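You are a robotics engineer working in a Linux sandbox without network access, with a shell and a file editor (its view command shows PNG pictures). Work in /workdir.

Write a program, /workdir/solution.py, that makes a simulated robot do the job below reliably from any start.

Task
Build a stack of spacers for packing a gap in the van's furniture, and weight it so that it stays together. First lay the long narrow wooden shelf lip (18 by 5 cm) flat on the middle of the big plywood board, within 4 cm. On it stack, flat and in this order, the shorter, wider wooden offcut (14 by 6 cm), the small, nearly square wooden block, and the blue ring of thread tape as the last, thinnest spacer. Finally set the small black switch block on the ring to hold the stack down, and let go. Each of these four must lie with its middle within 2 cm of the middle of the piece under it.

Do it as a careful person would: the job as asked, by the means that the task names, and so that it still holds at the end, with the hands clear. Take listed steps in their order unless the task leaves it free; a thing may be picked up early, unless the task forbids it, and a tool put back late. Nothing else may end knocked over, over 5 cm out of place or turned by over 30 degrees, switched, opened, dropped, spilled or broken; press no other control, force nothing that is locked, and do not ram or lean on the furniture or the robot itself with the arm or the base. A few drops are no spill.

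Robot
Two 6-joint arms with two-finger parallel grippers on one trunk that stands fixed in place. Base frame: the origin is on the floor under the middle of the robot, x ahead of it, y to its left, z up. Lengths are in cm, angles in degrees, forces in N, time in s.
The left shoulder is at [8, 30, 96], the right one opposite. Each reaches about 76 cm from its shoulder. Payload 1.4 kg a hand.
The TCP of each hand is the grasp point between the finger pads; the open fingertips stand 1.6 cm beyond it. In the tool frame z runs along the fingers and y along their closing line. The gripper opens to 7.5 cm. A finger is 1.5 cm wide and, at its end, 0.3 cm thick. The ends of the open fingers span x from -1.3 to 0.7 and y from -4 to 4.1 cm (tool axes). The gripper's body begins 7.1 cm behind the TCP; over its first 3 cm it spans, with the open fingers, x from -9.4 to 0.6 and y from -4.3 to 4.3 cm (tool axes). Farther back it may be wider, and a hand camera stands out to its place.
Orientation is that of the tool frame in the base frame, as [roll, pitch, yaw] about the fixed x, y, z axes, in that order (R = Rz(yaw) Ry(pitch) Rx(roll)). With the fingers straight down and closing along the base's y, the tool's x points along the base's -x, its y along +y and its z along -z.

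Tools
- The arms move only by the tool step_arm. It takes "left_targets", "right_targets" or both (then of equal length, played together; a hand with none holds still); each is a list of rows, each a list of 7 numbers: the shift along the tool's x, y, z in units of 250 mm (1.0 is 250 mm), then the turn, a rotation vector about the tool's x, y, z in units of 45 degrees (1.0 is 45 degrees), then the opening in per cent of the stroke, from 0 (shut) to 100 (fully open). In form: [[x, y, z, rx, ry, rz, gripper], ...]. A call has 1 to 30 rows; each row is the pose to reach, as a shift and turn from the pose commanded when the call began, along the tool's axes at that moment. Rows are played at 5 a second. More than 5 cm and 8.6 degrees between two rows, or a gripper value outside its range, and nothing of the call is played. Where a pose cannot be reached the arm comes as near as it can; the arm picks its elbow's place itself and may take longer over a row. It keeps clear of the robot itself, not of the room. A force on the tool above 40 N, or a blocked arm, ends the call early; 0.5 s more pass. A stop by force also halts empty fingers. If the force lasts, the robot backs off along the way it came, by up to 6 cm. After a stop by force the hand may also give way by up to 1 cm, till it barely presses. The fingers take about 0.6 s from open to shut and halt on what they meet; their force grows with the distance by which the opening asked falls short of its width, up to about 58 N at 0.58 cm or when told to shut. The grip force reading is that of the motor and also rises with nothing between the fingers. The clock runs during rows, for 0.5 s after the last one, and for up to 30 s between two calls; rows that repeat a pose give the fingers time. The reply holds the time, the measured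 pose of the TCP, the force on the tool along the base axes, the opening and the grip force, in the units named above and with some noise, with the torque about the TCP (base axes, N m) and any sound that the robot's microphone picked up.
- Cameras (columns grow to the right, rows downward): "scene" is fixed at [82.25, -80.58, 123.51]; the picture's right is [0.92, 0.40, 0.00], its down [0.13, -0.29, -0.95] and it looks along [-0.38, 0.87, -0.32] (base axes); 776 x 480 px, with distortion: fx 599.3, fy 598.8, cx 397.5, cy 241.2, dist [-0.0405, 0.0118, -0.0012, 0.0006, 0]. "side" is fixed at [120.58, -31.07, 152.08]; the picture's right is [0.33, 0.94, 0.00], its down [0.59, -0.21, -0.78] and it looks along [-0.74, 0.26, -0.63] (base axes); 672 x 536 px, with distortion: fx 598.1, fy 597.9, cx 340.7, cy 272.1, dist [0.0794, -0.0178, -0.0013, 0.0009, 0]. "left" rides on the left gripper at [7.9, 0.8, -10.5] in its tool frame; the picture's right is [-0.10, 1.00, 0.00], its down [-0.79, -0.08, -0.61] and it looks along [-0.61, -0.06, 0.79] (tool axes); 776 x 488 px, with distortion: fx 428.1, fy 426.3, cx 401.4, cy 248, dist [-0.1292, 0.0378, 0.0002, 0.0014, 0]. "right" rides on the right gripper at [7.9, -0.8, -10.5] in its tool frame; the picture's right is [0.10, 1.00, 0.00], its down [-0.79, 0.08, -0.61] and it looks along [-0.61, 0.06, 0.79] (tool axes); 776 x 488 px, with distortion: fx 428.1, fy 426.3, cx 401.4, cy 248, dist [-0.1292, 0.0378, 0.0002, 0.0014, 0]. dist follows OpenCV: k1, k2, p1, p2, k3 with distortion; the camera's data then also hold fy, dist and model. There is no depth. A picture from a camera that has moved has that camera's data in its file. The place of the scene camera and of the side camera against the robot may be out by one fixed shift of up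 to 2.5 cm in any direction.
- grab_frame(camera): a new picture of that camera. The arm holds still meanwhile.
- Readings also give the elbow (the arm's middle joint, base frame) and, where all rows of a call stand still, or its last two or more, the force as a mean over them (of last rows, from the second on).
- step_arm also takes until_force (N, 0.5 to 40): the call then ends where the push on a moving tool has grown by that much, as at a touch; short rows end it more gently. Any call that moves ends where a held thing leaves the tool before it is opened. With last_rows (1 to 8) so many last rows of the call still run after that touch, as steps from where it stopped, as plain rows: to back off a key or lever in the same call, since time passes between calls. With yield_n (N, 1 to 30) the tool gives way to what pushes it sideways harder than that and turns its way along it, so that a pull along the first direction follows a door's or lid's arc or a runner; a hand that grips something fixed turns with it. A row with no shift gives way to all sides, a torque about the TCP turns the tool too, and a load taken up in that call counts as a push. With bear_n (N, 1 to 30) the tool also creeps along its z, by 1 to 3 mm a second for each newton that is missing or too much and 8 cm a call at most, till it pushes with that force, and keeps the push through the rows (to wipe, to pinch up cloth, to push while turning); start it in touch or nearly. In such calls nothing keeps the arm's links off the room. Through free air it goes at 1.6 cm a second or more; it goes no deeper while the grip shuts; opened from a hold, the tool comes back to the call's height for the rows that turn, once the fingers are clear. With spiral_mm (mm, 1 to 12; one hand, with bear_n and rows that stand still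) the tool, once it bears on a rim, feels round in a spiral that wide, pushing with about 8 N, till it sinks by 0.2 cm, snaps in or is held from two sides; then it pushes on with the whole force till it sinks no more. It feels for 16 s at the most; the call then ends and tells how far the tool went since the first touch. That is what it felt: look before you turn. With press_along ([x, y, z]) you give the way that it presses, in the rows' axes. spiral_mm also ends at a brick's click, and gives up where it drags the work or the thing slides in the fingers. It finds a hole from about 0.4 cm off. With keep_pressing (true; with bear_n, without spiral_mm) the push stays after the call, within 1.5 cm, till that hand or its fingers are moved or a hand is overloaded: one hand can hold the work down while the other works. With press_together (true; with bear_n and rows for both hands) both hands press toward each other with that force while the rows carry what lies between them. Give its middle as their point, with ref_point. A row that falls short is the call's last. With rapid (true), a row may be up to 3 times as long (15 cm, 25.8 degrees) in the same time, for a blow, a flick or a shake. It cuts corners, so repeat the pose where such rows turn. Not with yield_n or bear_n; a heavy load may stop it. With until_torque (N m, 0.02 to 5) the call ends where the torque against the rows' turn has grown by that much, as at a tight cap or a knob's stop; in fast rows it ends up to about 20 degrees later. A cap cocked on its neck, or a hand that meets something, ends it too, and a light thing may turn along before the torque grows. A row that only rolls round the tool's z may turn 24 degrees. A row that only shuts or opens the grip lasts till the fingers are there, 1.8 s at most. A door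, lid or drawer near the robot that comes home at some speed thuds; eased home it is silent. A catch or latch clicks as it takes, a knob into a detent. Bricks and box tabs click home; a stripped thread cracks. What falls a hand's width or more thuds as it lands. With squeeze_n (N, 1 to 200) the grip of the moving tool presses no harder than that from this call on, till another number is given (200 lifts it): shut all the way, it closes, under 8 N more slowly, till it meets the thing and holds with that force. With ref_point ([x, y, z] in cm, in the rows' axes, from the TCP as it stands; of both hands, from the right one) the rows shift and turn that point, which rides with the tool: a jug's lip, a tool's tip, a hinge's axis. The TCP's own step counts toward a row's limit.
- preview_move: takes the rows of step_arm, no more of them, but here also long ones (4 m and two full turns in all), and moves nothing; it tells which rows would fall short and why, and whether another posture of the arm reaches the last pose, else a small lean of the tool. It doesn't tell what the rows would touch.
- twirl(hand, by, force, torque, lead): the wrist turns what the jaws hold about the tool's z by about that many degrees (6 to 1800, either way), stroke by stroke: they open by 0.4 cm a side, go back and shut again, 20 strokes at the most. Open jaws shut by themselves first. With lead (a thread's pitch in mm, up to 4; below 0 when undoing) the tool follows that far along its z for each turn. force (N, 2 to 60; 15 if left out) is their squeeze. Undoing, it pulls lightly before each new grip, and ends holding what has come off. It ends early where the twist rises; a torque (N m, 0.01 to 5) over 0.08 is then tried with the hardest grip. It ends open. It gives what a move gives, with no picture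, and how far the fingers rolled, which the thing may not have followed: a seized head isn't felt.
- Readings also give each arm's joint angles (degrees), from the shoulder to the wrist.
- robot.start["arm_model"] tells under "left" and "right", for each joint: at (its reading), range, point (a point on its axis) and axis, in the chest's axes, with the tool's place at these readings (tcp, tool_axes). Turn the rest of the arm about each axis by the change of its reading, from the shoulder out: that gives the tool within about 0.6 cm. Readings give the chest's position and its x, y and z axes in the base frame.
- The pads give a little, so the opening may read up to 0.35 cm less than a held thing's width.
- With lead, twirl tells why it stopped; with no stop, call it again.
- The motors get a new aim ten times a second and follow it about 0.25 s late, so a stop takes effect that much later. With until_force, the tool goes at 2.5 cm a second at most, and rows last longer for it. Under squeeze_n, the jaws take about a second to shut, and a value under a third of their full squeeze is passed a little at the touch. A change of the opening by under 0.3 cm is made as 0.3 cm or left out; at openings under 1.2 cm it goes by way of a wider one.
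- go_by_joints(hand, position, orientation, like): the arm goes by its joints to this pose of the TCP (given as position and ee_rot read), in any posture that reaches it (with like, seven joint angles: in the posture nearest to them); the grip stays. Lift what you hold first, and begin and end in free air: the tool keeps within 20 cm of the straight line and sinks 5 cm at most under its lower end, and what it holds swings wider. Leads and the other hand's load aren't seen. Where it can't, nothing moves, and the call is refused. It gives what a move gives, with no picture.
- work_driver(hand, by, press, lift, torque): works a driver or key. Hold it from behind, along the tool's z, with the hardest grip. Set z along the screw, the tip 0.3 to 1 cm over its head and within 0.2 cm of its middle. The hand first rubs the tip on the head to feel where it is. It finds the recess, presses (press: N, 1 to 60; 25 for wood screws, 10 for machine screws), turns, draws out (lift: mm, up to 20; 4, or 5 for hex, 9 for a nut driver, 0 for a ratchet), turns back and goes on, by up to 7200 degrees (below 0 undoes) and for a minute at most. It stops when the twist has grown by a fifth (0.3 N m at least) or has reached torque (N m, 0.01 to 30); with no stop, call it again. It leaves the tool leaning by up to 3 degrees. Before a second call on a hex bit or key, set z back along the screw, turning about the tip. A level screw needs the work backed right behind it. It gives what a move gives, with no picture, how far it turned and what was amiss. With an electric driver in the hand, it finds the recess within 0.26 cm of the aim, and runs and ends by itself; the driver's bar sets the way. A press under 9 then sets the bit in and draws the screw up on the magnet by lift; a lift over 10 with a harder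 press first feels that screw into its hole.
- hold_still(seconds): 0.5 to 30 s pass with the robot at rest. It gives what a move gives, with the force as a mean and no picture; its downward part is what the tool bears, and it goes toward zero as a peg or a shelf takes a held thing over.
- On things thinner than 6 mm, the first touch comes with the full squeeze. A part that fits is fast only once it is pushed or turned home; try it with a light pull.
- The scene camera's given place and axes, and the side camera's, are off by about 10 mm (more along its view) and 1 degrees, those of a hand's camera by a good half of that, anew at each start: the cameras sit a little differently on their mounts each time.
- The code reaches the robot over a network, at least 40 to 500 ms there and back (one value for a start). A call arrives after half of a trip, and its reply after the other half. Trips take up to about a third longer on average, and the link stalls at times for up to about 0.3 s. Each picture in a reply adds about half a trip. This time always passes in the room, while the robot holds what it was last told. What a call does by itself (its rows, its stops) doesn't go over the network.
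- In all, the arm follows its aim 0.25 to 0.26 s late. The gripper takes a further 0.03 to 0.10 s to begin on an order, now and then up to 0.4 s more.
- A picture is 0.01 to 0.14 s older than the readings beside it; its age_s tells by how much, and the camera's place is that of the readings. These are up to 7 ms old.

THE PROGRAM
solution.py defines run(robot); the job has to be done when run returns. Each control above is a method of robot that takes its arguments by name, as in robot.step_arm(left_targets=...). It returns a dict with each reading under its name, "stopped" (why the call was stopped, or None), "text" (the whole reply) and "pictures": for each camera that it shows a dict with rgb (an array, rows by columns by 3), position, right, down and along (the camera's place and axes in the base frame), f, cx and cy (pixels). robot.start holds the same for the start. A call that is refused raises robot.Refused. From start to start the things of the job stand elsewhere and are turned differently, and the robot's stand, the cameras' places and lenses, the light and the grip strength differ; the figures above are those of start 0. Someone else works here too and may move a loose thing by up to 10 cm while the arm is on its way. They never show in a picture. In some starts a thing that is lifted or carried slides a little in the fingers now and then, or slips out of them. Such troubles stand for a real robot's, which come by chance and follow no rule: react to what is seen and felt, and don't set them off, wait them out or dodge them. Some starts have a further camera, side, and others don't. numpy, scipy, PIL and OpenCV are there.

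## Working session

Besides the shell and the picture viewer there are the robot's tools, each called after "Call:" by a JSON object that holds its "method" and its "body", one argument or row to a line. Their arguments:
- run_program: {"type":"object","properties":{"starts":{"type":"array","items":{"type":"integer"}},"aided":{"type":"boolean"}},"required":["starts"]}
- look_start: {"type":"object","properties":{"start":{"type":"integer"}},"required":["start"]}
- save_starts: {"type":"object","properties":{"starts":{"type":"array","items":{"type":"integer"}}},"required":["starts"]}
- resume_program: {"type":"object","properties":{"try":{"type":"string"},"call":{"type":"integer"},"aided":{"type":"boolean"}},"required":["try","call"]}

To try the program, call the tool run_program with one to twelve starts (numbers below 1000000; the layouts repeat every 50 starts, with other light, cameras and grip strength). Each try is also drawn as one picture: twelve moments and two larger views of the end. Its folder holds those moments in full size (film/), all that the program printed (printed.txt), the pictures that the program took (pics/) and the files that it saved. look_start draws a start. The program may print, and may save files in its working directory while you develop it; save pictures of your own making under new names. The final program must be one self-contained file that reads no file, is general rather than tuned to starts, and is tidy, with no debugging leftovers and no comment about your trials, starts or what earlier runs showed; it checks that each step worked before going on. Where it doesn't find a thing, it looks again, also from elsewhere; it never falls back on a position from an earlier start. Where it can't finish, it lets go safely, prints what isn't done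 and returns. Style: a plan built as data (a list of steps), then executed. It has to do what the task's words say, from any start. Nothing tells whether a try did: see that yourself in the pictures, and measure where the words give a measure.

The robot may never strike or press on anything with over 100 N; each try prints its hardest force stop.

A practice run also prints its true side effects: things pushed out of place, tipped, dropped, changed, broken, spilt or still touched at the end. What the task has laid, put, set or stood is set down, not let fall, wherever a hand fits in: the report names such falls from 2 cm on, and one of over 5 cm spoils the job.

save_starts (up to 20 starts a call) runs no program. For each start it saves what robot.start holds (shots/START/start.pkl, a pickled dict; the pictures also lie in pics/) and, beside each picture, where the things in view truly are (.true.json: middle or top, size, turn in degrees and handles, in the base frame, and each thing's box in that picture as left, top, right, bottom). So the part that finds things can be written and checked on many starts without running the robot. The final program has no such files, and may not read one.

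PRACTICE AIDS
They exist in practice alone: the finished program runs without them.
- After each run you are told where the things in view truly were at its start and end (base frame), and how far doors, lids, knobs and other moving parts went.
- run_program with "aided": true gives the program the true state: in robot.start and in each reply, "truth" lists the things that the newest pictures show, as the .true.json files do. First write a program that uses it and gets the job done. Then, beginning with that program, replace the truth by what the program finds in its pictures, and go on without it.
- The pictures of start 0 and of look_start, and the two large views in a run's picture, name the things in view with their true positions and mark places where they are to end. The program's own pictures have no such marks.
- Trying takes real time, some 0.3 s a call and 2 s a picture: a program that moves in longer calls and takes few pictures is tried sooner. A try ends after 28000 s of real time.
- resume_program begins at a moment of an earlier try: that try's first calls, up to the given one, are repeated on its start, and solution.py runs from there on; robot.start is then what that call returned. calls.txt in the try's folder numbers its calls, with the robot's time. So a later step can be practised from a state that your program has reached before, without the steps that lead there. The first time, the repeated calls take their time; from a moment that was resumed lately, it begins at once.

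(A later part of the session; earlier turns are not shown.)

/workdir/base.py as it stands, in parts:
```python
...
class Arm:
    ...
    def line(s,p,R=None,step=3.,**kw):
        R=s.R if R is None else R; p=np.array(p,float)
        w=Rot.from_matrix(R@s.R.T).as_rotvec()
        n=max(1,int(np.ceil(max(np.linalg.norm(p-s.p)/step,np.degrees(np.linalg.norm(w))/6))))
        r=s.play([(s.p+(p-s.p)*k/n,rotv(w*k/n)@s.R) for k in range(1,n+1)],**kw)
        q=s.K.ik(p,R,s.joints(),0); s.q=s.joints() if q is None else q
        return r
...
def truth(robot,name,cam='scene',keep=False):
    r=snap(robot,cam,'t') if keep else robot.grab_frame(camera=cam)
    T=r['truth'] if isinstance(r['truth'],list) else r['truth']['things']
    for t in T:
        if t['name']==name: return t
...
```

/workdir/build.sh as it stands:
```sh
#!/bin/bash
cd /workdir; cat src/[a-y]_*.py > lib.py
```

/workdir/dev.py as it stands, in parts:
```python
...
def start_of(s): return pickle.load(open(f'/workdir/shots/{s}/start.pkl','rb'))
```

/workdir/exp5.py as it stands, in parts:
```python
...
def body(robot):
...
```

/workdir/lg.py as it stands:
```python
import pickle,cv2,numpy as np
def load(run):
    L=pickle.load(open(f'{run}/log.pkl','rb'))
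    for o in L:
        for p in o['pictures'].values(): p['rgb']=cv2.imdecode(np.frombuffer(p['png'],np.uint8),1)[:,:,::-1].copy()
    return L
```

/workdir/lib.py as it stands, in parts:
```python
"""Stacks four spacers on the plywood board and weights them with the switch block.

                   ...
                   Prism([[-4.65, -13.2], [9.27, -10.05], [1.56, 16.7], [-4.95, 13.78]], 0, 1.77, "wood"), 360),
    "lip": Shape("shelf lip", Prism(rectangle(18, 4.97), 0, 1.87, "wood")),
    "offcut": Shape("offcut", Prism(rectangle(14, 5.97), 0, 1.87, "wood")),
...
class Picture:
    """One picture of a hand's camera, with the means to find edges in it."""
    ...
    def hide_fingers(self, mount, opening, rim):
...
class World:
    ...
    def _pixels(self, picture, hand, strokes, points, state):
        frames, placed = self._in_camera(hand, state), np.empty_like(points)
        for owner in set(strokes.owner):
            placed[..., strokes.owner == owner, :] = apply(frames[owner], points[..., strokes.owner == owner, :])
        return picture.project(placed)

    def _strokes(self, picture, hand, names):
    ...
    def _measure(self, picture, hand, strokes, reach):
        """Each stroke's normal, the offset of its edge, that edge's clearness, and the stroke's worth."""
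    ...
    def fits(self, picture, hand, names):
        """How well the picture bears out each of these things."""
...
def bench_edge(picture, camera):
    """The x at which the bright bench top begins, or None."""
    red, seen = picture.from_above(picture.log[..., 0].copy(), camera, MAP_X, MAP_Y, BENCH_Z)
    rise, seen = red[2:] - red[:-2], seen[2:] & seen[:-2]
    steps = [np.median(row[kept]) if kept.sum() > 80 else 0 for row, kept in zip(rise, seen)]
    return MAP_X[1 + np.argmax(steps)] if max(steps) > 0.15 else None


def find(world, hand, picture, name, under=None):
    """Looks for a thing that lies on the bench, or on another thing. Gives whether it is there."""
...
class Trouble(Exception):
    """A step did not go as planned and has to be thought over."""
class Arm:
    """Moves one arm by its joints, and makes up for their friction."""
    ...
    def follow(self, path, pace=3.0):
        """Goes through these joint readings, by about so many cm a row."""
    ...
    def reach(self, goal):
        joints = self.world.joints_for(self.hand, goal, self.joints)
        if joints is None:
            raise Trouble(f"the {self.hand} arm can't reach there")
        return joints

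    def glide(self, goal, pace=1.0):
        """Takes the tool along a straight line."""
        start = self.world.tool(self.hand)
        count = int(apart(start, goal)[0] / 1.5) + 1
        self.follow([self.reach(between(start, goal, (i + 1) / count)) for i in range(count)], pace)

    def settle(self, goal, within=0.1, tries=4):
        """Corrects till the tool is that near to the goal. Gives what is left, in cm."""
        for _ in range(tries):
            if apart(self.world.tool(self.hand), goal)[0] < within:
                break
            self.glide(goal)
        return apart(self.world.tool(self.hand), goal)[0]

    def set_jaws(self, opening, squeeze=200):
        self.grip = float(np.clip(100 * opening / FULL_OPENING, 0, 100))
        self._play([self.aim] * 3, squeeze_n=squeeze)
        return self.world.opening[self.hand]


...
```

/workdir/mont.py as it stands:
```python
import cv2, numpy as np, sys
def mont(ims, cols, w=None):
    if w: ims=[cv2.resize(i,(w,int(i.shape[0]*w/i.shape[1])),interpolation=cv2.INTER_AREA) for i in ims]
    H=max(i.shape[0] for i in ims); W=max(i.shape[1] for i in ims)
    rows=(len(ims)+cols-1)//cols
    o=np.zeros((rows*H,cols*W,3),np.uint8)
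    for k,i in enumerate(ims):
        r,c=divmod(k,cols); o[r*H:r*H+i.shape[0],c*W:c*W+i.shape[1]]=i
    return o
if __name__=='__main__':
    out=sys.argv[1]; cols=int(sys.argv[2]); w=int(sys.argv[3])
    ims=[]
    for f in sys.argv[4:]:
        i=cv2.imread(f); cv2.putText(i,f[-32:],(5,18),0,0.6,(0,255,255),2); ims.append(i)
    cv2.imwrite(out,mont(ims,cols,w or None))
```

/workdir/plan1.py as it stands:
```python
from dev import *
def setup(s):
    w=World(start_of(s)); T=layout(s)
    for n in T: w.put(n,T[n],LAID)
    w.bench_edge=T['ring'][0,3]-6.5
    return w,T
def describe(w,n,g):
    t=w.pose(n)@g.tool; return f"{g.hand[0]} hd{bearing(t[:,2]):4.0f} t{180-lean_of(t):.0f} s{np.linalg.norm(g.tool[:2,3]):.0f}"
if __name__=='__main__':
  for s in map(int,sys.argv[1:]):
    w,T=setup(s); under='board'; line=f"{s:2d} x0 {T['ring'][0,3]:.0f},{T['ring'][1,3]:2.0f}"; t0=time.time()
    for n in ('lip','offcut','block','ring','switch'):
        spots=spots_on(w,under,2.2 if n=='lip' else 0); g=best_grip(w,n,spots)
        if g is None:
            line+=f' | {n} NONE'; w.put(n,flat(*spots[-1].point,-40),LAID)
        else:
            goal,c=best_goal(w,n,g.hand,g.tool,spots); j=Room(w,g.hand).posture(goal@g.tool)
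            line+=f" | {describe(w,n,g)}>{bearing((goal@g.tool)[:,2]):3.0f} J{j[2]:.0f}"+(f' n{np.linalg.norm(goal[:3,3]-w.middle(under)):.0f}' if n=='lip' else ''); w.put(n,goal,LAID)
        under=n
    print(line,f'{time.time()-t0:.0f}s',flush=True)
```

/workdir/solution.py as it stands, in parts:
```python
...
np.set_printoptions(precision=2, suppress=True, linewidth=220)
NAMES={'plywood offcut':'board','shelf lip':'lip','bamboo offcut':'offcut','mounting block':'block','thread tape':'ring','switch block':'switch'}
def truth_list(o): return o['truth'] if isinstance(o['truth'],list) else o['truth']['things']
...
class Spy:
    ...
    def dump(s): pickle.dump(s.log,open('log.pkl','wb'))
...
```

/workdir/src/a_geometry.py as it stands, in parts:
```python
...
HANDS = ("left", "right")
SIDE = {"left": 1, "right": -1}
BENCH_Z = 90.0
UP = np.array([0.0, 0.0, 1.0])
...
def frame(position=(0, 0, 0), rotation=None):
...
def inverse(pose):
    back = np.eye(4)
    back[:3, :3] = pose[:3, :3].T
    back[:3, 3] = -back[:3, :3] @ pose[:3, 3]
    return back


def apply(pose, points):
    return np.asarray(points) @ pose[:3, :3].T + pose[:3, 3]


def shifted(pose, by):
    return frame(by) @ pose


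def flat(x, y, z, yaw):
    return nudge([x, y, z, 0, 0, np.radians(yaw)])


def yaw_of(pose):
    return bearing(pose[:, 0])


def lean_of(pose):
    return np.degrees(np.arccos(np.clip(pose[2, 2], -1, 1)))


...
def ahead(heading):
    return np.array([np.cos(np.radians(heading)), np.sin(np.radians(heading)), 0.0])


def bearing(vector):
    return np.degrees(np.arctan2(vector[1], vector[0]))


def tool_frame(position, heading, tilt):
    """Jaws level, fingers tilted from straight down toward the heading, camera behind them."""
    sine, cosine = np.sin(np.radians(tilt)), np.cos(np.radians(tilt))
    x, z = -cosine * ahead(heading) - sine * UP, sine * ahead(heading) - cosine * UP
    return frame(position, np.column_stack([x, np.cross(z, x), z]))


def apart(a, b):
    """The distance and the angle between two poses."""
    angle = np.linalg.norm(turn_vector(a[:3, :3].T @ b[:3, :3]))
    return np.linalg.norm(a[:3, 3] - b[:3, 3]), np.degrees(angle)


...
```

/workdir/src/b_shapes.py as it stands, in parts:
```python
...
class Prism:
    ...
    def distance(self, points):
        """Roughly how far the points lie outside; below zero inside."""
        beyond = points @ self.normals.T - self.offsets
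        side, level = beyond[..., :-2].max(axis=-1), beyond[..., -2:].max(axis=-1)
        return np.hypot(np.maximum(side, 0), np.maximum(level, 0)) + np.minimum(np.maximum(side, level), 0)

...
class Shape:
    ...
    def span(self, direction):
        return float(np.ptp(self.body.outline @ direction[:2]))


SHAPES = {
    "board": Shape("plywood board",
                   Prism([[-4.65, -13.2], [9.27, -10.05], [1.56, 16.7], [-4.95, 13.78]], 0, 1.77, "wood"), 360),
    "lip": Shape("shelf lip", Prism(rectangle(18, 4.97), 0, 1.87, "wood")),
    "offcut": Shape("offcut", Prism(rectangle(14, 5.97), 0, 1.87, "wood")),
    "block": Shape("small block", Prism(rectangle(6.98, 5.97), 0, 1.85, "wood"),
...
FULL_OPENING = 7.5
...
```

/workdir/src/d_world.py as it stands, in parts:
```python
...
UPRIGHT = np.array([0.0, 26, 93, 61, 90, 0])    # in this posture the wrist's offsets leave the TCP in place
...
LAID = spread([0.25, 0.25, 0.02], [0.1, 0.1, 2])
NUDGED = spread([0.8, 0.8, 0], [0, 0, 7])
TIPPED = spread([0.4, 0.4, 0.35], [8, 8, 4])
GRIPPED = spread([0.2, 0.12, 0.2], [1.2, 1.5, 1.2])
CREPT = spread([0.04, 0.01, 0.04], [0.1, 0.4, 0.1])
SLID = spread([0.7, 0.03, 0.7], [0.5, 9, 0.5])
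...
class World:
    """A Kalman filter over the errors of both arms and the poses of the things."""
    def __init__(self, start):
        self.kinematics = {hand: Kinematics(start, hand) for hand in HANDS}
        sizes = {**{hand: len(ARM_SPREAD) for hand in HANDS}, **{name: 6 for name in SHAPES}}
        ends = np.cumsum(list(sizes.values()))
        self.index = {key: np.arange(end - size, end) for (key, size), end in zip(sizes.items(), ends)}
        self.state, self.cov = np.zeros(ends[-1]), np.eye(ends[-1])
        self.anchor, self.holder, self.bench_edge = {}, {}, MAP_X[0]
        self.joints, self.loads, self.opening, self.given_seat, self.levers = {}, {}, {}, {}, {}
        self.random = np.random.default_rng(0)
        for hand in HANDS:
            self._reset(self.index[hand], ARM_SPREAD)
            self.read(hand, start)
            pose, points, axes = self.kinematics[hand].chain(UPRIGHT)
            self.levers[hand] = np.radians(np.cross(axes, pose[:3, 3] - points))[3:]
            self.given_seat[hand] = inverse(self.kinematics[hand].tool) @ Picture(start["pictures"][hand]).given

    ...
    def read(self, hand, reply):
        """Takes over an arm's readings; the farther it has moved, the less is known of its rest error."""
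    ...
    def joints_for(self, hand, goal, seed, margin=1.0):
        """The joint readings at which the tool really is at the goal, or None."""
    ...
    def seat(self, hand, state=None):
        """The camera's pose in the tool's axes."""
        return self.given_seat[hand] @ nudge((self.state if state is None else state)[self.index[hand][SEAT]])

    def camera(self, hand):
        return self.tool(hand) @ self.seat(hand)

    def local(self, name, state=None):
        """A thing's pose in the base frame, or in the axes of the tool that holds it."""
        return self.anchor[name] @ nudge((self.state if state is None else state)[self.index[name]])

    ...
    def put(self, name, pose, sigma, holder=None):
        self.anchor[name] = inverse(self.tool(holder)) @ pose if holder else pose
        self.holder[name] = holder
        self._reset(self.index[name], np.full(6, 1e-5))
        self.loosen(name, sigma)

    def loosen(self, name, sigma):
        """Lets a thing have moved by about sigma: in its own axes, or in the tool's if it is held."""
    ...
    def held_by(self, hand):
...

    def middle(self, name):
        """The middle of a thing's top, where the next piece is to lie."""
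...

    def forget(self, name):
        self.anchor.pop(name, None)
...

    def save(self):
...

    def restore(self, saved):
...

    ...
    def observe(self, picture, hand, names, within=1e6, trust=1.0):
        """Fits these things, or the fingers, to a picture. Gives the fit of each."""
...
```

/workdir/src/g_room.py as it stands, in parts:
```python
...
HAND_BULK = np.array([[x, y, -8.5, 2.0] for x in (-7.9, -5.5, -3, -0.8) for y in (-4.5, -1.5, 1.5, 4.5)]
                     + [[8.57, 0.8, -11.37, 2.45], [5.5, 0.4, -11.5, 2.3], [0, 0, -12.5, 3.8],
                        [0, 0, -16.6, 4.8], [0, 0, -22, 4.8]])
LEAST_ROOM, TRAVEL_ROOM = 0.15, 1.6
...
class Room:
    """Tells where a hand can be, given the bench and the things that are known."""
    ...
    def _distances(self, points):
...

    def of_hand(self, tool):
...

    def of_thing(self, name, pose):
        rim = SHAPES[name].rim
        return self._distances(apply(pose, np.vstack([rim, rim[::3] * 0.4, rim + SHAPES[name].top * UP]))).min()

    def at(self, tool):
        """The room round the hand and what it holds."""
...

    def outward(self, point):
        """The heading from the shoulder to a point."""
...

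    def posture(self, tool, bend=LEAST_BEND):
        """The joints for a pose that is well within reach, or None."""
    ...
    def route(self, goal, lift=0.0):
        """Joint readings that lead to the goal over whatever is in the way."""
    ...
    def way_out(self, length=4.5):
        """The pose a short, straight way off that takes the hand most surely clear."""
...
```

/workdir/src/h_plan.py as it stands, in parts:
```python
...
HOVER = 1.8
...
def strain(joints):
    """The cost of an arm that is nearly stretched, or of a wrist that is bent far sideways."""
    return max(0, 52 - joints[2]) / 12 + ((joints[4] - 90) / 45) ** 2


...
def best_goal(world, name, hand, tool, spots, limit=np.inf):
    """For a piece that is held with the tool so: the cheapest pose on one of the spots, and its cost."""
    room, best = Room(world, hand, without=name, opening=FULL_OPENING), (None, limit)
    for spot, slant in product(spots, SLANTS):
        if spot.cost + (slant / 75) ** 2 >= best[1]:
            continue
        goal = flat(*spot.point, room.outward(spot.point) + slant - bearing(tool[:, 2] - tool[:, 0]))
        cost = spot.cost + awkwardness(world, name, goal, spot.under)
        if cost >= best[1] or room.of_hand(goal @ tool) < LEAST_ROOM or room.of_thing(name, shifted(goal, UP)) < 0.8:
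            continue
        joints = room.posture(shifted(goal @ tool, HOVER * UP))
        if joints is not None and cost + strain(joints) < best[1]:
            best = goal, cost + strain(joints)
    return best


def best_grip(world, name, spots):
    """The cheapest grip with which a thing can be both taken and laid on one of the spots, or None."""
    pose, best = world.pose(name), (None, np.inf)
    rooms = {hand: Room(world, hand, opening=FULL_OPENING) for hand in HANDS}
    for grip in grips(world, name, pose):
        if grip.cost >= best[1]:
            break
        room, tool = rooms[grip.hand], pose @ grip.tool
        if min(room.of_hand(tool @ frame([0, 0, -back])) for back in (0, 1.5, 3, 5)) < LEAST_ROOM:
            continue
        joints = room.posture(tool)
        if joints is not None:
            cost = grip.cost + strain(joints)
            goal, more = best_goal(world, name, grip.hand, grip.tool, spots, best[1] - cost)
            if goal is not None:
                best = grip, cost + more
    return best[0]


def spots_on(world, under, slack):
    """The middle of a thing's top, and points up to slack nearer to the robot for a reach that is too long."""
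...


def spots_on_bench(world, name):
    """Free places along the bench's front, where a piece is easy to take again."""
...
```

```bash
cd /workdir && python3 - <<'E'
s=open('src/h_plan.py').read()
s=s.replace("max(0, 52 - joints[2]) / 12 +","max(0, 46 - joints[2]) / 10 +")
s=s.replace('''        if joints is not None and cost + strain(joints) < best[1]:
            best = goal, cost + strain(joints)
''','''        if joints is not None:
            cost += strain(joints) + room.tightness(goal @ tool)
            best = (goal, cost) if cost < best[1] else best
''')
s=s.replace('''    """The cheapest grip with which a thing can be both taken and laid on one of the spots, or None."""''','''    """The cheapest grip with which a thing can be both taken and laid on one of the spots, and its cost."""''')
s=s.replace("cost = grip.cost + strain(joints)\n","cost = grip.cost + strain(joints) + room.tightness(tool)\n")
s=s.replace("    return best[0]\n\n\ndef spots_on(","    return best\n\n\ndef spots_on(")
s+='''

def pulls(world, name):
    """Ways to hook a side of a thing and draw it in: the hook's place, and the thing's poses on the way."""
    shape, pose = SHAPES[name], world.pose(name)
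    for direction, travel in product((0, 90, 180, 270), (4, 6, 8)):
        out, along = ahead(direction), ahead(direction + 90)
        depth, length = shape.span(out), shape.span(along)
        for lever in (0, length / 2 - 2, 2 - length / 2) if length > 10 else (0,):
            # Pushed off its middle, a sliding thing turns about a point on the other side.
            pivot = -(length ** 2 + depth ** 2) / 12 / (lever or 1e-3)
            angle = np.degrees(travel / (lever - pivot))
            swings = [frame(pivot * along) @ flat(0, 0, 0, share * angle) @ frame(-pivot * along)
                      for share in np.linspace(0, 1, 5)]
            yield out * depth / 2 + lever * along, out, [pose @ swing for swing in swings]


def hook_path(room, hook, out, poses, tilt):
    """The poses of the shut fingers that come down behind the hook's place and follow it, or None."""
    heading, (sine, cosine) = room.outward(apply(poses[0], hook)), ahead(tilt)[[1, 0]]
    if (poses[0][:3, :3] @ out) @ ahead(heading) < 0.6:
        return None
    offset = UP * (0.6 + 0.5 * sine + 1.6 * cosine) + ahead(heading) * (1.3 * np.tan(np.radians(tilt + 8)) - 1.6 * sine + 0.5 * cosine)
    path = [tool_frame(apply(pose, hook) + offset, heading, tilt) for pose in poses]
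    path = [shifted(path[0], 1.3 * ahead(heading) + height * UP) for height in (3.5, 0)] + path
    return path if all(room.of_hand(tool) > LEAST_ROOM and room.posture(tool) is not None for tool in path) else None


def best_pull(world, name, spots):
    """The hand and the path that best draw a thing to where it can be taken, or None."""
    saved, best = world.save(), (None, np.inf)
    for hand, (hook, out, poses) in product(HANDS, list(pulls(world, name))):
        room = Room(world, hand, opening=0, without=name)
        if any(room.of_thing(name, shifted(pose, UP)) < min(0.9, room.of_thing(name, shifted(poses[0], UP))) for pose in poses):
            continue
        path = next(filter(None, (hook_path(room, hook, out, poses, tilt) for tilt in (36, 42, 46, 50))), None)
        if path and poses[-1][0, 3] > world.bench_edge + 6:
            world.put(name, poses[-1], LAID)
            cost = min(best_grip(world, name, spots)[1], np.linalg.norm(poses[-1][:3, 3] - room.shoulder))
            cost += apart(path[2], path[-1])[0] / 8
            world.restore(saved)
            best = ((hand, path), cost) if cost < best[1] else best
    return best[0]
'''
open('src/h_plan.py','w').write(s)
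s=open('src/g_room.py').read()
s=s.replace('''    def of_thing(self''','''    def tightness(self, tool):
        """The cost of a pose that leaves the camera or the gripper's body little room."""
        balls = self.balls[-len(HAND_BULK):]
        return max(0, 1.2 - (self._distances(apply(tool, balls[:, :3])) - balls[:, 3]).min())

    def of_thing(self''')
open('src/g_room.py','w').write(s)
s=open('plan1.py').read()
s=s.replace("g=best_grip(w,n,spots)\n","g=best_grip(w,n,spots)[0]\n        if g is None:\n            p=best_pull(w,n,spots); line+=' PULL '+(f'{p[0][0]} {p[1][2][:2,3]}>{p[1][-1][:2,3]} t{180-lean_of(p[1][0]):.0f}' if p else 'none')\n")
open('plan1.py','w').write(s)
E
cat > src/i_work.py <<'E'


# ---------------------------------------------------------------- the work

# Joint readings from which a hand's camera sees the bench from above.
LOOKOUTS = ([55, 7, 58, 84, 130, -112], [5, -5, 67, 83, 106, -112], [22, 21, 39, 83, 63, 107],
            [-16, -5, 78, 70, 55, 97], [34, 20, 45, 72, 100, -108])


def home(hand):
    return tool_frame([35, 36 * SIDE[hand], 108], 0, 12)


class Worker:
    """Looks, takes, lays and draws things in, and checks each of these as it goes."""

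    def __init__(self, robot):
        self.robot, self.world = robot, World(robot.start)
        self.arms = {hand: Arm(robot, self.world, hand) for hand in HANDS}
        self.seated, self.width, self.edges = set(), {}, []

    # ---- looking

    def look(self, hand, watch=(), seek=()):
        """Takes a picture and brings the world up to date. The watched things may have moved."""
        world, picture = self.world, Picture(self.robot.grab_frame(camera=hand)["pictures"][hand])
        load = world.held_by(hand)
        if hand not in self.seated and not load and world.opening[hand] > FULL_OPENING - 0.2:
            saved = world.save()
            if world.observe(picture, hand, ["fingers"], trust=0.2)["fingers"].share > 0.9:
                self.seated.add(hand)
            else:
                world.restore(saved)
        picture.hide_fingers(world.seat(hand), world.opening[hand], 6 if hand in self.seated else 12)
        if load:
            world.loosen(load, CREPT)
            self._refit(picture, hand, load, [SLID])
        lying = [name for name in world.anchor if not world.holder[name]]
        saved, firm = world.save(), [name for name in lying if name not in watch]
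        poor = [name for name, fit in world.observe(picture, hand, firm).items() if fit.due > 6 and fit.share < 0.6]
        if poor:
            world.restore(saved)
            world.observe(picture, hand, [name for name in firm if name not in poor])
        lost = [name for name in lying if (name in watch or name in poor)
                and not self._refit(picture, hand, name, [NUDGED, TIPPED])]
        for name in lost:
            world.forget(name)
        if seek:
            self.edges += filter(None, [bench_edge(picture, world.camera(hand))])
            world.bench_edge = np.median(self.edges) if self.edges else world.bench_edge
        for name in [*lost, *seek]:
            for under in [None, *lying]:
                if name not in world.anchor and (under is None or under in world.anchor):
                    find(world, hand, picture, name, under)
        note("look", self, hand, picture, lost)

    def _refit(self, picture, hand, name, doubts):
        """Fits a thing as it was known, and as if it had moved. Keeps the better; gives whether it is there."""
        world, saved, best = self.world, self.world.save(), None
        for doubt in [None, *doubts]:
            if doubt is not None:
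                world.loosen(name, doubt)
            fit = world.observe(picture, hand, [name])[name]
            note("refit", self, name, doubt, fit)
            score = fit.met - 0.5 * fit.due - (best is not None) * (1 + 0.04 * fit.due)
            if best is None or score > best[0]:
                best = score, fit, world.save()
            world.restore(saved)
            if best[1].due < 6 or best[1].due - best[1].met < 1.5:
                break
        there = best[1].due < 6 or best[1].share > 0.55
        if there:
            world.restore(best[2])
        return there

    def survey(self, names, least=1):
        """Looks from above, from one place after another, till these things are known."""
        for count, (joints, hand) in enumerate(product(LOOKOUTS, HANDS)):
            if count >= least and all(name in self.world.anchor for name in names):
                return
            if not self.world.held_by(hand):
                self.go(hand, np.array(joints, float))
                self.look(hand, seek=[name for name in SHAPES if name not in self.world.anchor] or ["board"])
        missing = [SHAPES[name].title for name in names if name not in self.world.anchor]
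        if missing:
            raise Trouble("I can't find the " + " or the ".join(missing))

    def need(self, *names):
        for name in names:
            if name not in self.world.anchor:
                raise Trouble(f"the {SHAPES[name].title} is no longer where it was")

    # ---- moving

    def start(self):
        """Brings both hands up from in front of the bench, and looks round."""
        for hand, arm in self.arms.items():
            arm.glide(shifted(self.world.tool(hand), 9 * UP), 3)
            arm.follow([arm.reach(home(hand))], 4)
            self.look(hand)
        self.survey([], least=2)

    def park(self, hand):
        if apart(self.world.tool(hand), home(hand))[0] > 5:
            self._travel(hand, Room(self.world, hand).posture(home(hand)))

    def go(self, hand, joints, lift=0.0):
        """Takes one hand to these joint readings, with the other out of its way."""
        if joints is None:
            raise Trouble(f"the {hand} arm can't reach there")
        self.park(next(other for other in HANDS if other != hand))
        self._travel(hand, joints, lift)

    def _travel(self, hand, joints, lift=0.0):
        for waypoint in Room(self.world, hand).route(joints, lift):
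            self.arms[hand].follow([waypoint], 2.0 if self.world.held_by(hand) else 3.5)

    def back_off(self, hand):
        self.arms[hand].glide(Room(self.world, hand).way_out())

    def recover(self):
        """After a trouble: learns what the hands still hold, and takes them clear."""
        for hand, arm in self.arms.items():
            load = self.world.held_by(hand)
            if load and self.world.opening[hand] < self.width[hand] - 0.8:
                self.world.forget(load)
            if Room(self.world, hand).at(self.world.tool(hand)) < TRAVEL_ROOM:
                self.back_off(hand)
            if not self.world.held_by(hand) and arm.grip < 100:
                arm.set_jaws(FULL_OPENING)

    # ---- handling

    def take(self, name, grip):
        world, hand, arm, shape = self.world, grip.hand, self.arms[grip.hand], SHAPES[name]
        planned, width = world.pose(name), shape.span(grip.tool[:, 1])

        def tool(back):
            return world.pose(name) @ grip.tool @ frame([0, 0, -back])

        def is_lined_up(back):
            self.look(hand, watch=[name])
            self.need(name)
            if np.greater(apart(planned, world.pose(name)), (2, 12)).any():
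                raise Trouble(f"the {shape.title} has been moved")
            error = inverse(tool(back)) @ world.tool(hand)
            allowed = np.array([0.25, min(0.3, 0.25 * (FULL_OPENING - width)), 0.25]) + 0.06 * max(back - 2, 0) ** 2
            return (abs(error[:3, 3]) < allowed).all() and apart(error, np.eye(4))[1] < 2.5 + back

        self.go(hand, Room(world, hand).posture(tool(8)))
        for back in (8, 3.2, 0):
            for count in range(5):
                if back < 8 or count:
                    arm.settle(tool(back), within=0.12, tries=2 + count // 2)
                if is_lined_up(back):
                    break
            else:
                raise Trouble(f"the fingers don't get round the {shape.title}")
        arm.set_jaws(0, squeeze=10)
        self.width[hand] = arm.set_jaws(0, shape.squeeze)
        note("gripped", self, name, hand, width)
        if not width - 0.5 < self.width[hand] < width + 0.25:
            arm.set_jaws(FULL_OPENING)
            raise Trouble(f"the fingers missed the {shape.title}")
        world.put(name, world.tool(hand) @ inverse(grip.tool), GRIPPED, holder=hand)
        arm.glide(shifted(world.tool(hand), 1.2 * UP - 0.3 * ahead(bearing(world.tool(hand)[:, 2]))))
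        self.back_off(hand)
        self.look(hand)

    def lay(self, name, spots, aim):
        """Sets the held piece down on the best of the spots, no more than aim off, and lets go."""
        world, hand = self.world, self.world.holder[name]
        arm, under, watch = self.arms[hand], spots[0].under, [spot.under for spot in spots[:1] if spot.under]
        planned = best_goal(world, name, hand, inverse(world.local(name)), spots)[0]
        if planned is None:
            return False
        first = world.middle(under) if under else None

        def goal():
            return shifted(planned, world.middle(under) - first) if under else planned

        def tool(height):
            return shifted(goal(), height * UP) @ inverse(world.local(name))

        def error(looking=True):
            if looking:
                self.look(hand, watch=watch)
                self.need(*watch)
            if apart(goal(), planned)[0] > 2 or world.opening[hand] < self.width[hand] - 0.8:
                raise Trouble(f"the {SHAPES[name].title} or its place is not where it was")
            off = world.pose(name)[:3, 3] - goal()[:3, 3]
            note("error", self, name, looking, off)
            return np.linalg.norm(off[:2]), off[2]

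        self.go(hand, Room(world, hand).posture(tool(HOVER)), lift=2.5)
        for height in (HOVER, 0.6):
            for count in range(4):
                if height < HOVER or count:
                    arm.settle(tool(height), within=0.12, tries=2)
                if error()[0] < 0.3 * height and lean_of(world.pose(name)) < 1 + height:
                    break
        for count in range(14):
            arm.settle(tool(0.3), within=max(0.7 * aim, 0.08), tries=3)
            arm.glide(tool(-0.12), 0.25)
            if error(looking=False)[1] > 0.03:
                arm.glide(tool(-0.2), 0.25)
            if error(looking=False)[0] < aim * (1 + count / 14):
                aside, gap = error()
                if aside < aim * (1 + count / 14) and gap < 0.12 + 0.02 * count:
                    break
        else:
            raise Trouble(f"the {SHAPES[name].title} doesn't come to its place")
        pose = world.pose(name)
        note("release", self, name, hand)
        arm.set_jaws(self.width[hand] + 0.6)
        arm.set_jaws(FULL_OPENING)
        world.put(name, flat(*pose[:2, 3], goal()[2, 3], yaw_of(pose)), LAID)
        self.back_off(hand)
        self.look(hand, watch=[*watch, name])
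        return True

    def pull(self, name, hand, path):
        world, arm, planned = self.world, self.arms[hand], self.world.pose(name)
        self.go(hand, Room(world, hand).posture(shifted(path[0], 3 * UP - 7 * ahead(bearing(path[0][:, 2])))))
        self.look(hand, watch=[name])
        self.need(name)
        if np.greater(apart(planned, world.pose(name)), (0.8, 5)).any():
            raise Trouble(f"the {SHAPES[name].title} has been moved")
        arm.set_jaws(0, squeeze=10)
        arm.glide(shifted(path[0], UP), 2)
        arm.settle(path[0], within=0.3)
        arm.settle(path[1], within=0.25)
        arm.follow([arm.reach(tool) for tool in path[2:]], 0.6)
        arm.glide(shifted(path[-1], 3.5 * UP + ahead(bearing(path[-1][:, 2]))))
        world.forget(name)
        arm.set_jaws(FULL_OPENING)


# ---------------------------------------------------------------- the plan

@dataclass
class Step:
    piece: str
    under: str
    within: float        # how far the task lets its middle lie from that of the thing under it
    aim: float           # how exactly it is set down
    slack: float = 0.0   # how much of the allowance may be used to shorten the reach


PLAN = [
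    Step("lip", under="board", within=4, aim=0.3, slack=2.0),
    Step("offcut", under="lip", within=2, aim=0.25),
    Step("block", under="offcut", within=2, aim=0.25),
    Step("ring", under="block", within=2, aim=0.07),     # it balances on the block's nut, hardly wider than its hole
    Step("switch", under="ring", within=2, aim=0.12),
]
MOST_ROUNDS = 40


def is_done(world, step):
    if any(name not in world.anchor or world.holder[name] for name in (step.piece, step.under)):
        return False
    off = world.pose(step.piece)[:3, 3] - world.middle(step.under)
    return np.linalg.norm(off[:2]) < 0.75 * step.within and abs(off[2]) < 0.4 and lean_of(world.pose(step.piece)) < 5


def uppermost(world, name):
    """The thing on top of the pile that this thing bears; itself if it bears none."""
    for other in world.anchor:
        if other != name and not world.holder[other]:
            x, y, z = apply(inverse(world.pose(name)), world.pose(other)[:3, 3])
            if z > 1 and SHAPES[name].body.distance(np.array([x, y, 0.5])) < 0.5:
                return uppermost(world, other)
    return name


def advance(worker, step):
    """Does the next thing that this step needs."""
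    world = worker.world
    load = next(filter(None, map(world.held_by, HANDS)), None)
    if any(name not in world.anchor for name in (step.piece, step.under)):
        return worker.survey([step.piece, step.under], least=0)
    spots = spots_on(world, step.under, step.slack)
    if load:
        if not (load == step.piece and worker.lay(load, spots, step.aim)) \
                and not worker.lay(load, spots_on_bench(world, load), 1.0):
            raise Trouble(f"there is no place for the {SHAPES[load].title}")
        return None
    name = uppermost(world, step.piece)
    grip = best_grip(world, name, spots)[0] if name == step.piece else None
    if not grip and world.pose(name)[2, 3] < BENCH_Z + 0.3:
        pull = best_pull(world, name, spots)
        if pull:
            return worker.pull(name, *pull)
    grip = grip or best_grip(world, name, spots_on_bench(world, name))[0]
    if not grip:
        raise Trouble(f"the {SHAPES[name].title} is out of reach")
    note("grip", worker, name, grip)
    return worker.take(name, grip)


def run(robot):
    worker = Worker(robot)
    worker.start()
    for _ in range(MOST_ROUNDS):
        step = next((step for step in PLAN if not is_done(worker.world, step)), None)
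        if step is None:
            break
        try:
            advance(worker, step)
        except Trouble as trouble:
            print("Trouble:", trouble)
            worker.recover()
    for hand in HANDS:
        worker.park(hand)
    print("Not done:", [step.piece for step in PLAN if not is_done(worker.world, step)])


def note(*args):
    pass
E
./build.sh; export OMP_NUM_THREADS=1; (python3 plan1.py 6 7 11 0 1 5 > /tmp/p1.txt &  python3 plan1.py 17 20 28 10 13 2 > /tmp/p2.txt; wait); cat /tmp/p1.txt /tmp/p2.txt
```

```text
 6 x0 53, 5 PULL l [65.86 32.92]>[62.   34.22] t42 | lip NONE | r hd  -0 t49 s6> 42 J55 | l hd   0 t55 s1>-25 J58 | l hd -28 t58 s1>-25 J58 | l hd  -0 t58 s1>-25 J53 12s
 7 x0 53, 0 PULL l [65.86 24.33]>[60.05 26.09] t42 | lip NONE | r hd  -0 t46 s4> 38 J50 | r hd   0 t55 s1> 38 J50 | r hd  33 t58 s1> 26 J54 | r hd  -0 t58 s1> 26 J48 11s
11 x0 48, 0 PULL l [59.6  37.05]>[55.53 36.93] t36 | lip NONE | r hd  -0 t46 s1> 40 J57 | r hd  90 t46 s1> 40 J51 | r hd  36 t49 s1> 28 J54 | l hd   0 t55 s1>-31 J56 13s
 0 x0 53,-5 | l hd  36 t52 s7>-19 J55 n0 | r hd  -0 t49 s2> 21 J51 | r hd   0 t55 s1> 21 J53 | r hd  28 t58 s1> 21 J54 | r hd  -0 t58 s1> 21 J48 7s
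 1 x0 48, 0 | l hd  38 t46 s7>-66 J52 n0 | r hd  -0 t49 s1> 15 J54 | r hd  90 t46 s1> 27 J48 | r hd  36 t52 s1> 27 J52 | l hd  -0 t58 s1>-30 J54 7s
 5 x0 48, 0 | l hd -10 t52 s1>-54 J50 n0 | r hd  -0 t46 s2> 27 J58 | r hd  90 t46 s1> 27 J48 | r hd  36 t52 s1> 27 J52 | l hd  -0 t58 s1>-30 J54 6s
17 x0 48, 0 PULL l [58.97 40.02]>[54.9  39.83] t36 | lip NONE | r hd  -0 t46 s1> 40 J57 | r hd  90 t46 s1> 40 J52 | r hd  36 t49 s1> 28 J54 | l hd   0 t55 s1>-31 J57 13s
20 x0 53, 0 PULL l [65.36 36.59]>[61.37 35.76] t42 | lip NONE | r hd  -0 t49 s2> 38 J48 | r hd   0 t55 s1> 38 J50 | r hd  33 t58 s1> 26 J54 | r hd  -0 t58 s1> 26 J48 13s
28 x0 48, 0 PULL l [64.09 24.64]>[58.03 25.15] t42 | lip NONE | r hd  -0 t46 s1> 40 J57 | r hd  90 t46 s1> 28 J54 | r hd  36 t49 s1> 28 J54 | l hd   0 t55 s1>-31 J57 9s
10 x0 53, 5 | l hd -41 t46 s5>-12 J54 n0 | r hd  -0 t52 s6> 17 J52 | l hd  -0 t58 s1>-24 J54 | l hd -28 t58 s1>-24 J46 | l hd  -0 t58 s1>-24 J39 7s
13 x0 48, 0 | l hd  73 t46 s1>-30 J41 n0 | r hd  -0 t46 s2> 15 J55 | r hd  90 t46 s1> 27 J48 | r hd  36 t52 s1> 27 J52 | l hd  -0 t58 s1>-30 J54 6s
 2 x0 43, 0 | l hd  17 t43 s0>-56 J53 n0 | r hd  -0 t43 s0> 30 J64 | r hd  90 t43 s0> 30 J59 | r hd  39 t46 s1> 30 J59 | l hd  -0 t49 s1>-32 J53 2s
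```

```bash
cd /workdir && df -h . | tail -1; du -sh runs; ls runs/009_start110 runs/009_start110/pics | head -50; head -c 700 runs/009_start110/pics/*left.json | head -30; head -8 runs/009_start110/calls.txt
```

```text
/dev/vda        252G  2.4G   79G   3% /
690M	runs
runs/009_start110:
calls.txt
film
film.png
log.pkl
pics
printed.txt
solution.py

runs/009_start110/pics:
000_left.json
000_left.png
000_right.json
000_right.png
000_scene.json
000_scene.png
000_side.json
000_side.png
009_left.json
009_left.png
011_left.json
011_left.png
015_left.json
015_left.png
018_left.json
018_left.png
024_right.json
024_right.png
026_right.json
026_right.png
030_right.json
030_right.png
033_right.json
033_right.png
==> runs/009_start110/pics/000_left.json <==
{"position": [31.88, 30.98, 98.99], "right": [0.0987, 0.9951, 0.0075], "down": [0.7843, -0.0825, 0.6149], "along": [0.6125, -0.0548, -0.7886], "f": 428.1, "cx": 401.4, "cy": 248.0, "fy": 426.3, "dist": [-0.1292, 0.0378, 0.0002, 0.0014, 0], "model": "radial", "age_s": 0.042}
==> runs/009_start110/pics/009_left.json <==
{"position": [35.96, 39.81, 133.68], "right": [0.7593, -0.5139, 0.399], "down": [-0.5984, -0.7924, 0.1184], "along": [0.2553, -0.3287, -0.9092], "f": 428.1, "cx": 401.4, "cy": 248.0, "fy": 426.3, "dist": [-0.1292, 0.0378, 0.0002, 0.0014, 0], "model": "radial", "age_s": 0.049}
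==> runs/009_start110/pics/011_left.json <==
{"position": [34.73, 10.84, 136.45], "right": [0.2335, -0.9528, 0.1941], "down": [-0.9485, -0.2671, -0.1702], "along": [0.214, -0.1444, -0.9661], "f": 428.1, "cx": 401.4, "cy": 248.0, "fy": 426.3, "dist": [-0.1292, 0.0378, 0.0002, 0.0014, 0], "model": "radial", "age_s": 0.034}
==> runs/009_start110/pics/015_left.json <==
{"position": [34.79, 3.8, 133.92], "right": [-0.8386, 0.1483, -0.5243], "down": [0.1356, 0.9888, 0.0629], "along": [0.5277, -0.0184, -0.8493], "f": 428.1, "cx": 401.4, "cy": 248.0, "fy": 426.3, "dist": [-0.1292, 0.0378, 0.0002, 0.0014, 0], "model": "radial", "age_s": 0.033}
==> runs/009_start110/pics/018_left.json <==
{"position": [33.96, 23.92, 131.42], "right": [-0.7686, -0.2449, -0.591], "down": [-0.3216, 0.9465, 0.0261], "along": [0.553, 0.2102, -0.8063], "f": 428.1, "cx": 401.4, "cy": 248.0, "fy": 426.3, "dist": [-0.1292, 0.0378, 0.0002, 0.0014, 0], "model": "radial", "age_s": 0.03}1 2.2 s step_arm
2 4.7 s step_arm
3 6.8 s step_arm
4 9.2 s step_arm
5 15.9 s step_arm
6 16.8 s step_arm
7 16.9 s grab_frame
8 19.9 s step_arm
```

```bash
cd /workdir && cat > hook2.py <<'E'


# ---- development only
import pickle, traceback, os
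np.set_printoptions(precision=2, suppress=True, linewidth=220)
NAMES={'plywood offcut':'board','shelf lip':'lip','bamboo offcut':'offcut','mounting block':'block','thread tape':'ring','switch block':'switch'}
def truth_list(o): return o['truth'] if isinstance(o['truth'],list) else o['truth']['things']
def slim(r):
    o={k:v for k,v in r.items() if k!='pictures'}
    o['pictures']={c:dict(p) for c,p in r.get('pictures',{}).items()}
    for p in o['pictures'].values(): p['png']=cv2.imencode('.png',np.asarray(p.pop('rgb'))[:,:,::-1])[1].tobytes()
    return o
NOTES=[]; SPY=[]; WORKER=[]
def snap(k):
    w=k.world
    return pickle.dumps(dict(saved=w.save(),joints=w.joints,loads=w.loads,opening=w.opening,edge=w.bench_edge,seated=k.seated,width=k.width,given_seat=w.given_seat,
        arms={h:{a:getattr(x,a) for a in ('command','aim','lag','way','grip')} for h,x in k.arms.items()}))
class Spy:
    def __init__(s,robot): s._r=robot; s.start=robot.start; s.Refused=robot.Refused; s.log=[dict(slim(robot.start),call='start')]; s.truth={}; s.time=0
    def __getattr__(s,k):
        def f(**kw):
            before=snap(WORKER[0]) if WORKER else None
            r=getattr(s._r,k)(**kw); s.log.append(dict(slim(r),call=k,args=kw,before=before)); s.time=r.get('time',s.time)
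            if k=='grab_frame' and r.get('truth'): s.truth.update({NAMES[t['name']]:t for t in truth_list(r) if t['name'] in NAMES})
            if r.get('stopped'): say('STOPPED',r['stopped'])
            return r
        return f
def say(*a): NOTES.append(f'{len(SPY[0].log)-1} {SPY[0].time:.0f}s '+' '.join(map(str,a)))
def draw(w,pic,hand,text=''):
    im=np.ascontiguousarray(pic.rgb[:,:,::-1].astype(np.uint8))
    st=w._strokes(pic,hand,[n for n in w.anchor]+['fingers'])
    if len(st.owner):
        a,b=w._pixels(pic,hand,st,np.array([st.a,st.b]),w.state); n,off,cl,wo=w._measure(pic,hand,st,2.5)
        for p,q,o,c,k in zip(a,b,off,cl,wo):
            if k>0: cv2.line(im,tuple((((p*.75+q*.25)+.5)*16-8).astype(int).tolist()),tuple((((p*.25+q*.75)+.5)*16-8).astype(int).tolist()),(0,255,0) if abs(o)<1.5 and c>.3 else (0,0,255),1,cv2.LINE_AA,4)
    cv2.putText(im,text,(5,20),0,.7,(0,255,255),2)
    return im
REFITS=[]
def note(kind,k,*a):
    w=k.world; T=SPY[0].truth
    if kind=='refit':
        tag={id(None):'=',id(SLID):'S',id(NUDGED):'N',id(TIPPED):'T'}.get(id(a[1]),'?')
        REFITS.append((a[0][:3] if a[1] is None else '')+f'{tag}{a[2].met:.0f}/{a[2].due:.0f}')
    elif kind=='look':
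        hand,pic,lost=a; f=w.fits(pic,hand,list(w.anchor))
        say('look',hand[0],'*' if hand not in k.seated else '',' '.join(f'{n[:3]}{x.share:.2f}/{x.due:.0f}' for n,x in f.items() if x.due>3),'|',' '.join(REFITS),'LOST '+str(lost) if lost else ''); REFITS.clear()
        os.makedirs('looks',exist_ok=True); cv2.imwrite(f'looks/{len(SPY[0].log)-1:03d}.jpg',draw(w,pic,hand,str(len(SPY[0].log)-1)),[1,85])
    elif kind=='error':
        s=''
        if a[1] and a[0] in T: s=f" true {np.array(T[a[0]]['centre'][:2])} {T[a[0]]['foot_top_z'][0]} tilt {T[a[0]]['tilt']}"
        say('  seen' if a[1] else '  felt',a[0],a[2],f'lean {lean_of(w.pose(a[0])):.1f}',s)
    elif kind=='grip':
        t=w.pose(a[0])@a[1].tool; say('GRIP',a[0],a[1].hand,f'at {w.pose(a[0])[:3,3]} yaw {yaw_of(w.pose(a[0])):.0f} hd {bearing(t[:,2]):.0f} tilt {180-lean_of(t):.0f} short {np.linalg.norm(a[1].tool[:2,3]):.1f} edge {w.bench_edge:.1f}')
    elif kind=='gripped': say('gripped',a[0],f'{k.width[a[1]]:.2f} of {a[2]:.2f}')
    else: say(kind.upper(),*[x for x in a if isinstance(x,str)])
_run=run; _init=Worker.__init__; _print=print
def _new_init(s,r): _init(s,r); WORKER[:]=[s]
Worker.__init__=_new_init
def print(*a): say('PRINT',*a); _print(f'[{len(SPY[0].log)-1}]',*a)
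def run(robot):
    spy=Spy(robot); SPY[:]=[spy]
    try: _run(spy)
    except Exception: say(traceback.format_exc()); _print(traceback.format_exc()[-600:])
    finally:
        if WORKER:
            w=WORKER[0].world
            for n in w.anchor: say('END',n,w.pose(n)[:3,3],f'lean {lean_of(w.pose(n)):.1f}')
        pickle.dump(spy.log,open('log.pkl','wb')); open('notes.txt','w').write('\n'.join(NOTES)+'\n')
E
cat > mk.sh <<'E'
#!/bin/bash
cd /workdir; ./build.sh; cat lib.py hook2.py > solution.py; python3 -m py_compile solution.py
E
chmod +x mk.sh; ./mk.sh
```

```text
(no output)
```

Call:
{"method": "run_program", "body": {
  "starts": [2,0],
  "aided": true
}}

```text
start 2: the program ran to its end; ended at 3 s after 1 calls; force stops 0; side effects: none; picture: runs/010_start2/film.png
truly, at the start (base frame, cm): shelf lip middle [44.2, 35.7, 90.9], turned -163.0 degrees; plywood offcut middle [55.7, -1.8, 90.9], turned 42.0 degrees; bamboo offcut middle [45.5, -32.0, 90.9], turned 180.0 degrees; mounting block middle [43.0, -12.0, 90.9], turned 90.0 degrees; thread tape middle [43.0, 0.0, 90.8], turned 90.0 degrees; switch block middle [43.0, 12.0, 91.5], turned 90.0 degrees; first pronged nut middle [43.0, -12.0, 92.5], slid to 0.0 (shut 0.0, open 0.8); battery lead middle [66.5, 65.1, 90.9], turned -90.0 degrees; strip fuse middle [67.0, 37.0, 90.6], turned -93.0 degrees; relays drawer middle [58.5, -9.3, 74.8], slid to 0.0 (shut 0.0, open 36.8); battery lead middle [70.5, 65.1, 90.9], turned -90.0 degrees; wire connector middle [67.0, -12.0, 90.8], turned -60.0 degrees; strip fuse middle [71.0, 37.0, 90.6], turned -93.0 degrees; pliers drawer middle [58.8, -57.8, 76.5], slid to 0.0 (shut 0.0, open 36.8); wire connector middle [70.0, -16.0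, 90.8], turned -100.0 degrees; battery lead middle [74.5, 65.1, 90.9], turned -90.0 degrees
truly, at the end (base frame, cm): shelf lip middle [44.2, 35.7, 90.9], turned -163.0 degrees; plywood offcut middle [55.7, -1.8, 90.9], turned 42.0 degrees; bamboo offcut middle [45.5, -32.0, 90.9], turned 180.0 degrees; mounting block middle [43.0, -12.0, 90.9], turned 90.0 degrees; thread tape middle [43.0, 0.0, 90.8], turned 90.0 degrees; switch block middle [43.0, 12.0, 91.5], turned 90.0 degrees; first pronged nut middle [43.0, -12.0, 92.5], slid to 0.0 (shut 0.0, open 0.8); battery lead middle [66.5, 65.1, 90.9], turned -90.0 degrees; relays drawer middle [58.5, -9.3, 74.8], slid to 0.0 (shut 0.0, open 36.8); strip fuse middle [67.0, 37.0, 90.6], turned -93.0 degrees; battery lead middle [70.5, 65.1, 90.9], turned -90.0 degrees; wire connector middle [67.0, -12.0, 90.8], turned -60.0 degrees; pliers drawer middle [58.8, -57.8, 76.5], slid to 0.0 (shut 0.0, open 36.8); strip fuse middle [71.0, 37.0, 90.6], turned -93.0 degrees; wire connector middle [70.0, -16.0, 90.8], turned -100.0 degrees; battery lead middle [74.5, 65.1, 90.9], turned -90.0 degrees
truly, parts that move: first pronged nut slides from 0 (shut) to 8 (open) mm: 0 at the start, 0 to 0 on the way, 0 at the end; relays drawer slides from 0 (shut) to 368 (open) mm: 0 at the start, 0 to 0 on the way, 0 at the end; pliers drawer slides from 0 (shut) to 368 (open) mm: 0 at the start, 0 to 0 on the way, 0 at the end
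Traceback (most recent call last):
  File "solution.py", line 1549, in run
    try: _run(spy)
         ~~~~^^^^^
  File "solution.py", line 1471, in run
    worker.start()
    ~~~~~~~~~~~~^^
  File "solution.py", line 1266, in start
    arm.follow([arm.reach(home(hand))], 4)
                ~~~~~~~~~^^^^^^^^^^^^
  File "solution.py", line 888, in reach
    raise Trouble(f"the {self.hand} arm can't reach there")
<run_path>.Trouble: the left arm can't reach there

start 0: the program ran to its end; ended at 3 s after 1 calls; force stops 0; side effects: none; picture: runs/010_start0/film.png
truly, at the start (base frame, cm): shelf lip middle [55.1, 29.1, 90.9], turned -144.0 degrees; plywood offcut middle [65.7, -6.8, 90.9], turned 42.0 degrees; bamboo offcut middle [60.7, -37.7, 90.9], turned 180.0 degrees; mounting block middle [53.0, -17.0, 90.9], turned 90.0 degrees; thread tape middle [53.0, -5.0, 90.8], turned 90.0 degrees; switch block middle [53.0, 7.0, 91.5], turned 90.0 degrees; first pronged nut middle [53.0, -17.0, 92.5], slid to 0.0 (shut 0.0, open 0.8); relays drawer middle [68.5, -14.3, 74.8], slid to 0.0 (shut 0.0, open 36.8); strip fuse middle [77.0, 32.0, 90.6], turned -93.0 degrees; wire connector middle [77.0, -17.0, 90.8], turned -60.0 degrees; wire connector middle [80.0, -21.0, 90.8], turned -100.0 degrees; strip fuse middle [81.0, 32.0, 90.6], turned -93.0 degrees; main bench second door middle [51.9, 34.2, 48.4], turned to 0.0 degrees (shut 0.0, open 105.0); test probe middle [81.5, 19.5, 90.5], turned 180.0 degrees
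truly, at the end (base frame, cm): shelf lip middle [55.1, 29.1, 90.9], turned -144.0 degrees; plywood offcut middle [65.7, -6.8, 90.9], turned 42.0 degrees; bamboo offcut middle [60.7, -37.7, 90.9], turned 180.0 degrees; mounting block middle [53.0, -17.0, 90.9], turned 90.0 degrees; thread tape middle [53.0, -5.0, 90.8], turned 90.0 degrees; switch block middle [53.0, 7.0, 91.5], turned 90.0 degrees; first pronged nut middle [53.0, -17.0, 92.5], slid to 0.0 (shut 0.0, open 0.8); relays drawer middle [68.5, -14.3, 74.8], slid to 0.0 (shut 0.0, open 36.8); strip fuse middle [77.0, 32.0, 90.6], turned -93.0 degrees; wire connector middle [77.0, -17.0, 90.8], turned -60.0 degrees; wire connector middle [80.0, -21.0, 90.8], turned -100.0 degrees; strip fuse middle [81.0, 32.0, 90.6], turned -93.0 degrees; test probe middle [81.5, 19.5, 90.5], turned 180.0 degrees
truly, parts that move: first pronged nut slides from 0 (shut) to 8 (open) mm: 0 at the start, 0 to 0 on the way, 0 at the end; relays drawer slides from 0 (shut) to 368 (open) mm: 0 at the start, 0 to 0 on the way, 0 at the end; main bench second door turns from 0 (shut) to 105 (open) degrees: 0 at the start, 0 to 0 on the way, 0 at the end
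Traceback (most recent call last):
  File "solution.py", line 1549, in run
    try: _run(spy)
         ~~~~^^^^^
  File "solution.py", line 1471, in run
    worker.start()
    ~~~~~~~~~~~~^^
  File "solution.py", line 1266, in start
    arm.follow([arm.reach(home(hand))], 4)
                ~~~~~~~~~^^^^^^^^^^^^
  File "solution.py", line 888, in reach
    raise Trouble(f"the {self.hand} arm can't reach there")
<run_path>.Trouble: the left arm can't reach there
```

```bash
cd /workdir && OMP_NUM_THREADS=1 python3 - <<'E'
from dev import *
w=World(start_of(0)); r=Room(w,'left')
for x in (28,32,36,40):
  for z in (102,105,108):
    for t in range(0,40,2):
        j=w.joints_for('left',tool_frame([x,36,z],0,t),UPRIGHT,margin=6)
        if j is not None:
            cam=w.tool('left',joints=j)@w.seat('left'); T=tool_frame([x,36,z],0,t); hits=[]
            for p in ([.5,3.75,1.4],[1.28,4.9,-4.2],[-2.9,3.75,-1.7]):
                d=apply(T,p)-cam[:3,3]; hits.append((cam[:3,3]+d*(90-cam[2,3])/d[2])[0])
            print(x,z,t,j,np.array(hits)); break
E
```

```text
28 102 4 [-13.12  -2.69  97.35  81.68  89.32 -13.1 ] [35.24 45.92 50.51]
28 105 12 [-14.38  -8.11  94.83  81.87  87.29 -14.12] [40.81 56.54 64.14]
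28 108 20 [-15.9  -12.67  91.9   81.71  84.89 -15.08] [49.05 74.67 89.4 ]
32 102 4 [-11.4    5.78  88.67  81.82  89.41 -11.38] [39.24 49.92 54.51]
32 105 12 [-12.34   0.1   87.29  81.07  87.67 -12.12] [44.81 60.54 68.14]
32 108 20 [-13.46  -4.84  85.5   80.04  85.66 -12.75] [53.05 78.67 93.4 ]
36 102 6 [-10.25  12.77  80.31  81.17  89.11 -10.21] [43.86 55.15 60.12]
36 105 12 [-10.81   8.76  77.94  81.66  87.95 -10.61] [48.81 64.54 72.14]
36 108 20 [-11.66   3.49  77.33  79.71  86.23 -11.03] [57.05 82.67 97.4 ]
40 102 8 [-9.31 20.23 70.47 81.52 88.87 -9.24] [48.51 60.5  65.93]
40 105 14 [-9.77 16.07 69.   81.24 87.82 -9.52] [53.79 70.82 79.34]
40 108 20 [-10.27  12.56  66.84  81.    86.67  -9.72] [ 61.05  86.67 101.4 ]
```

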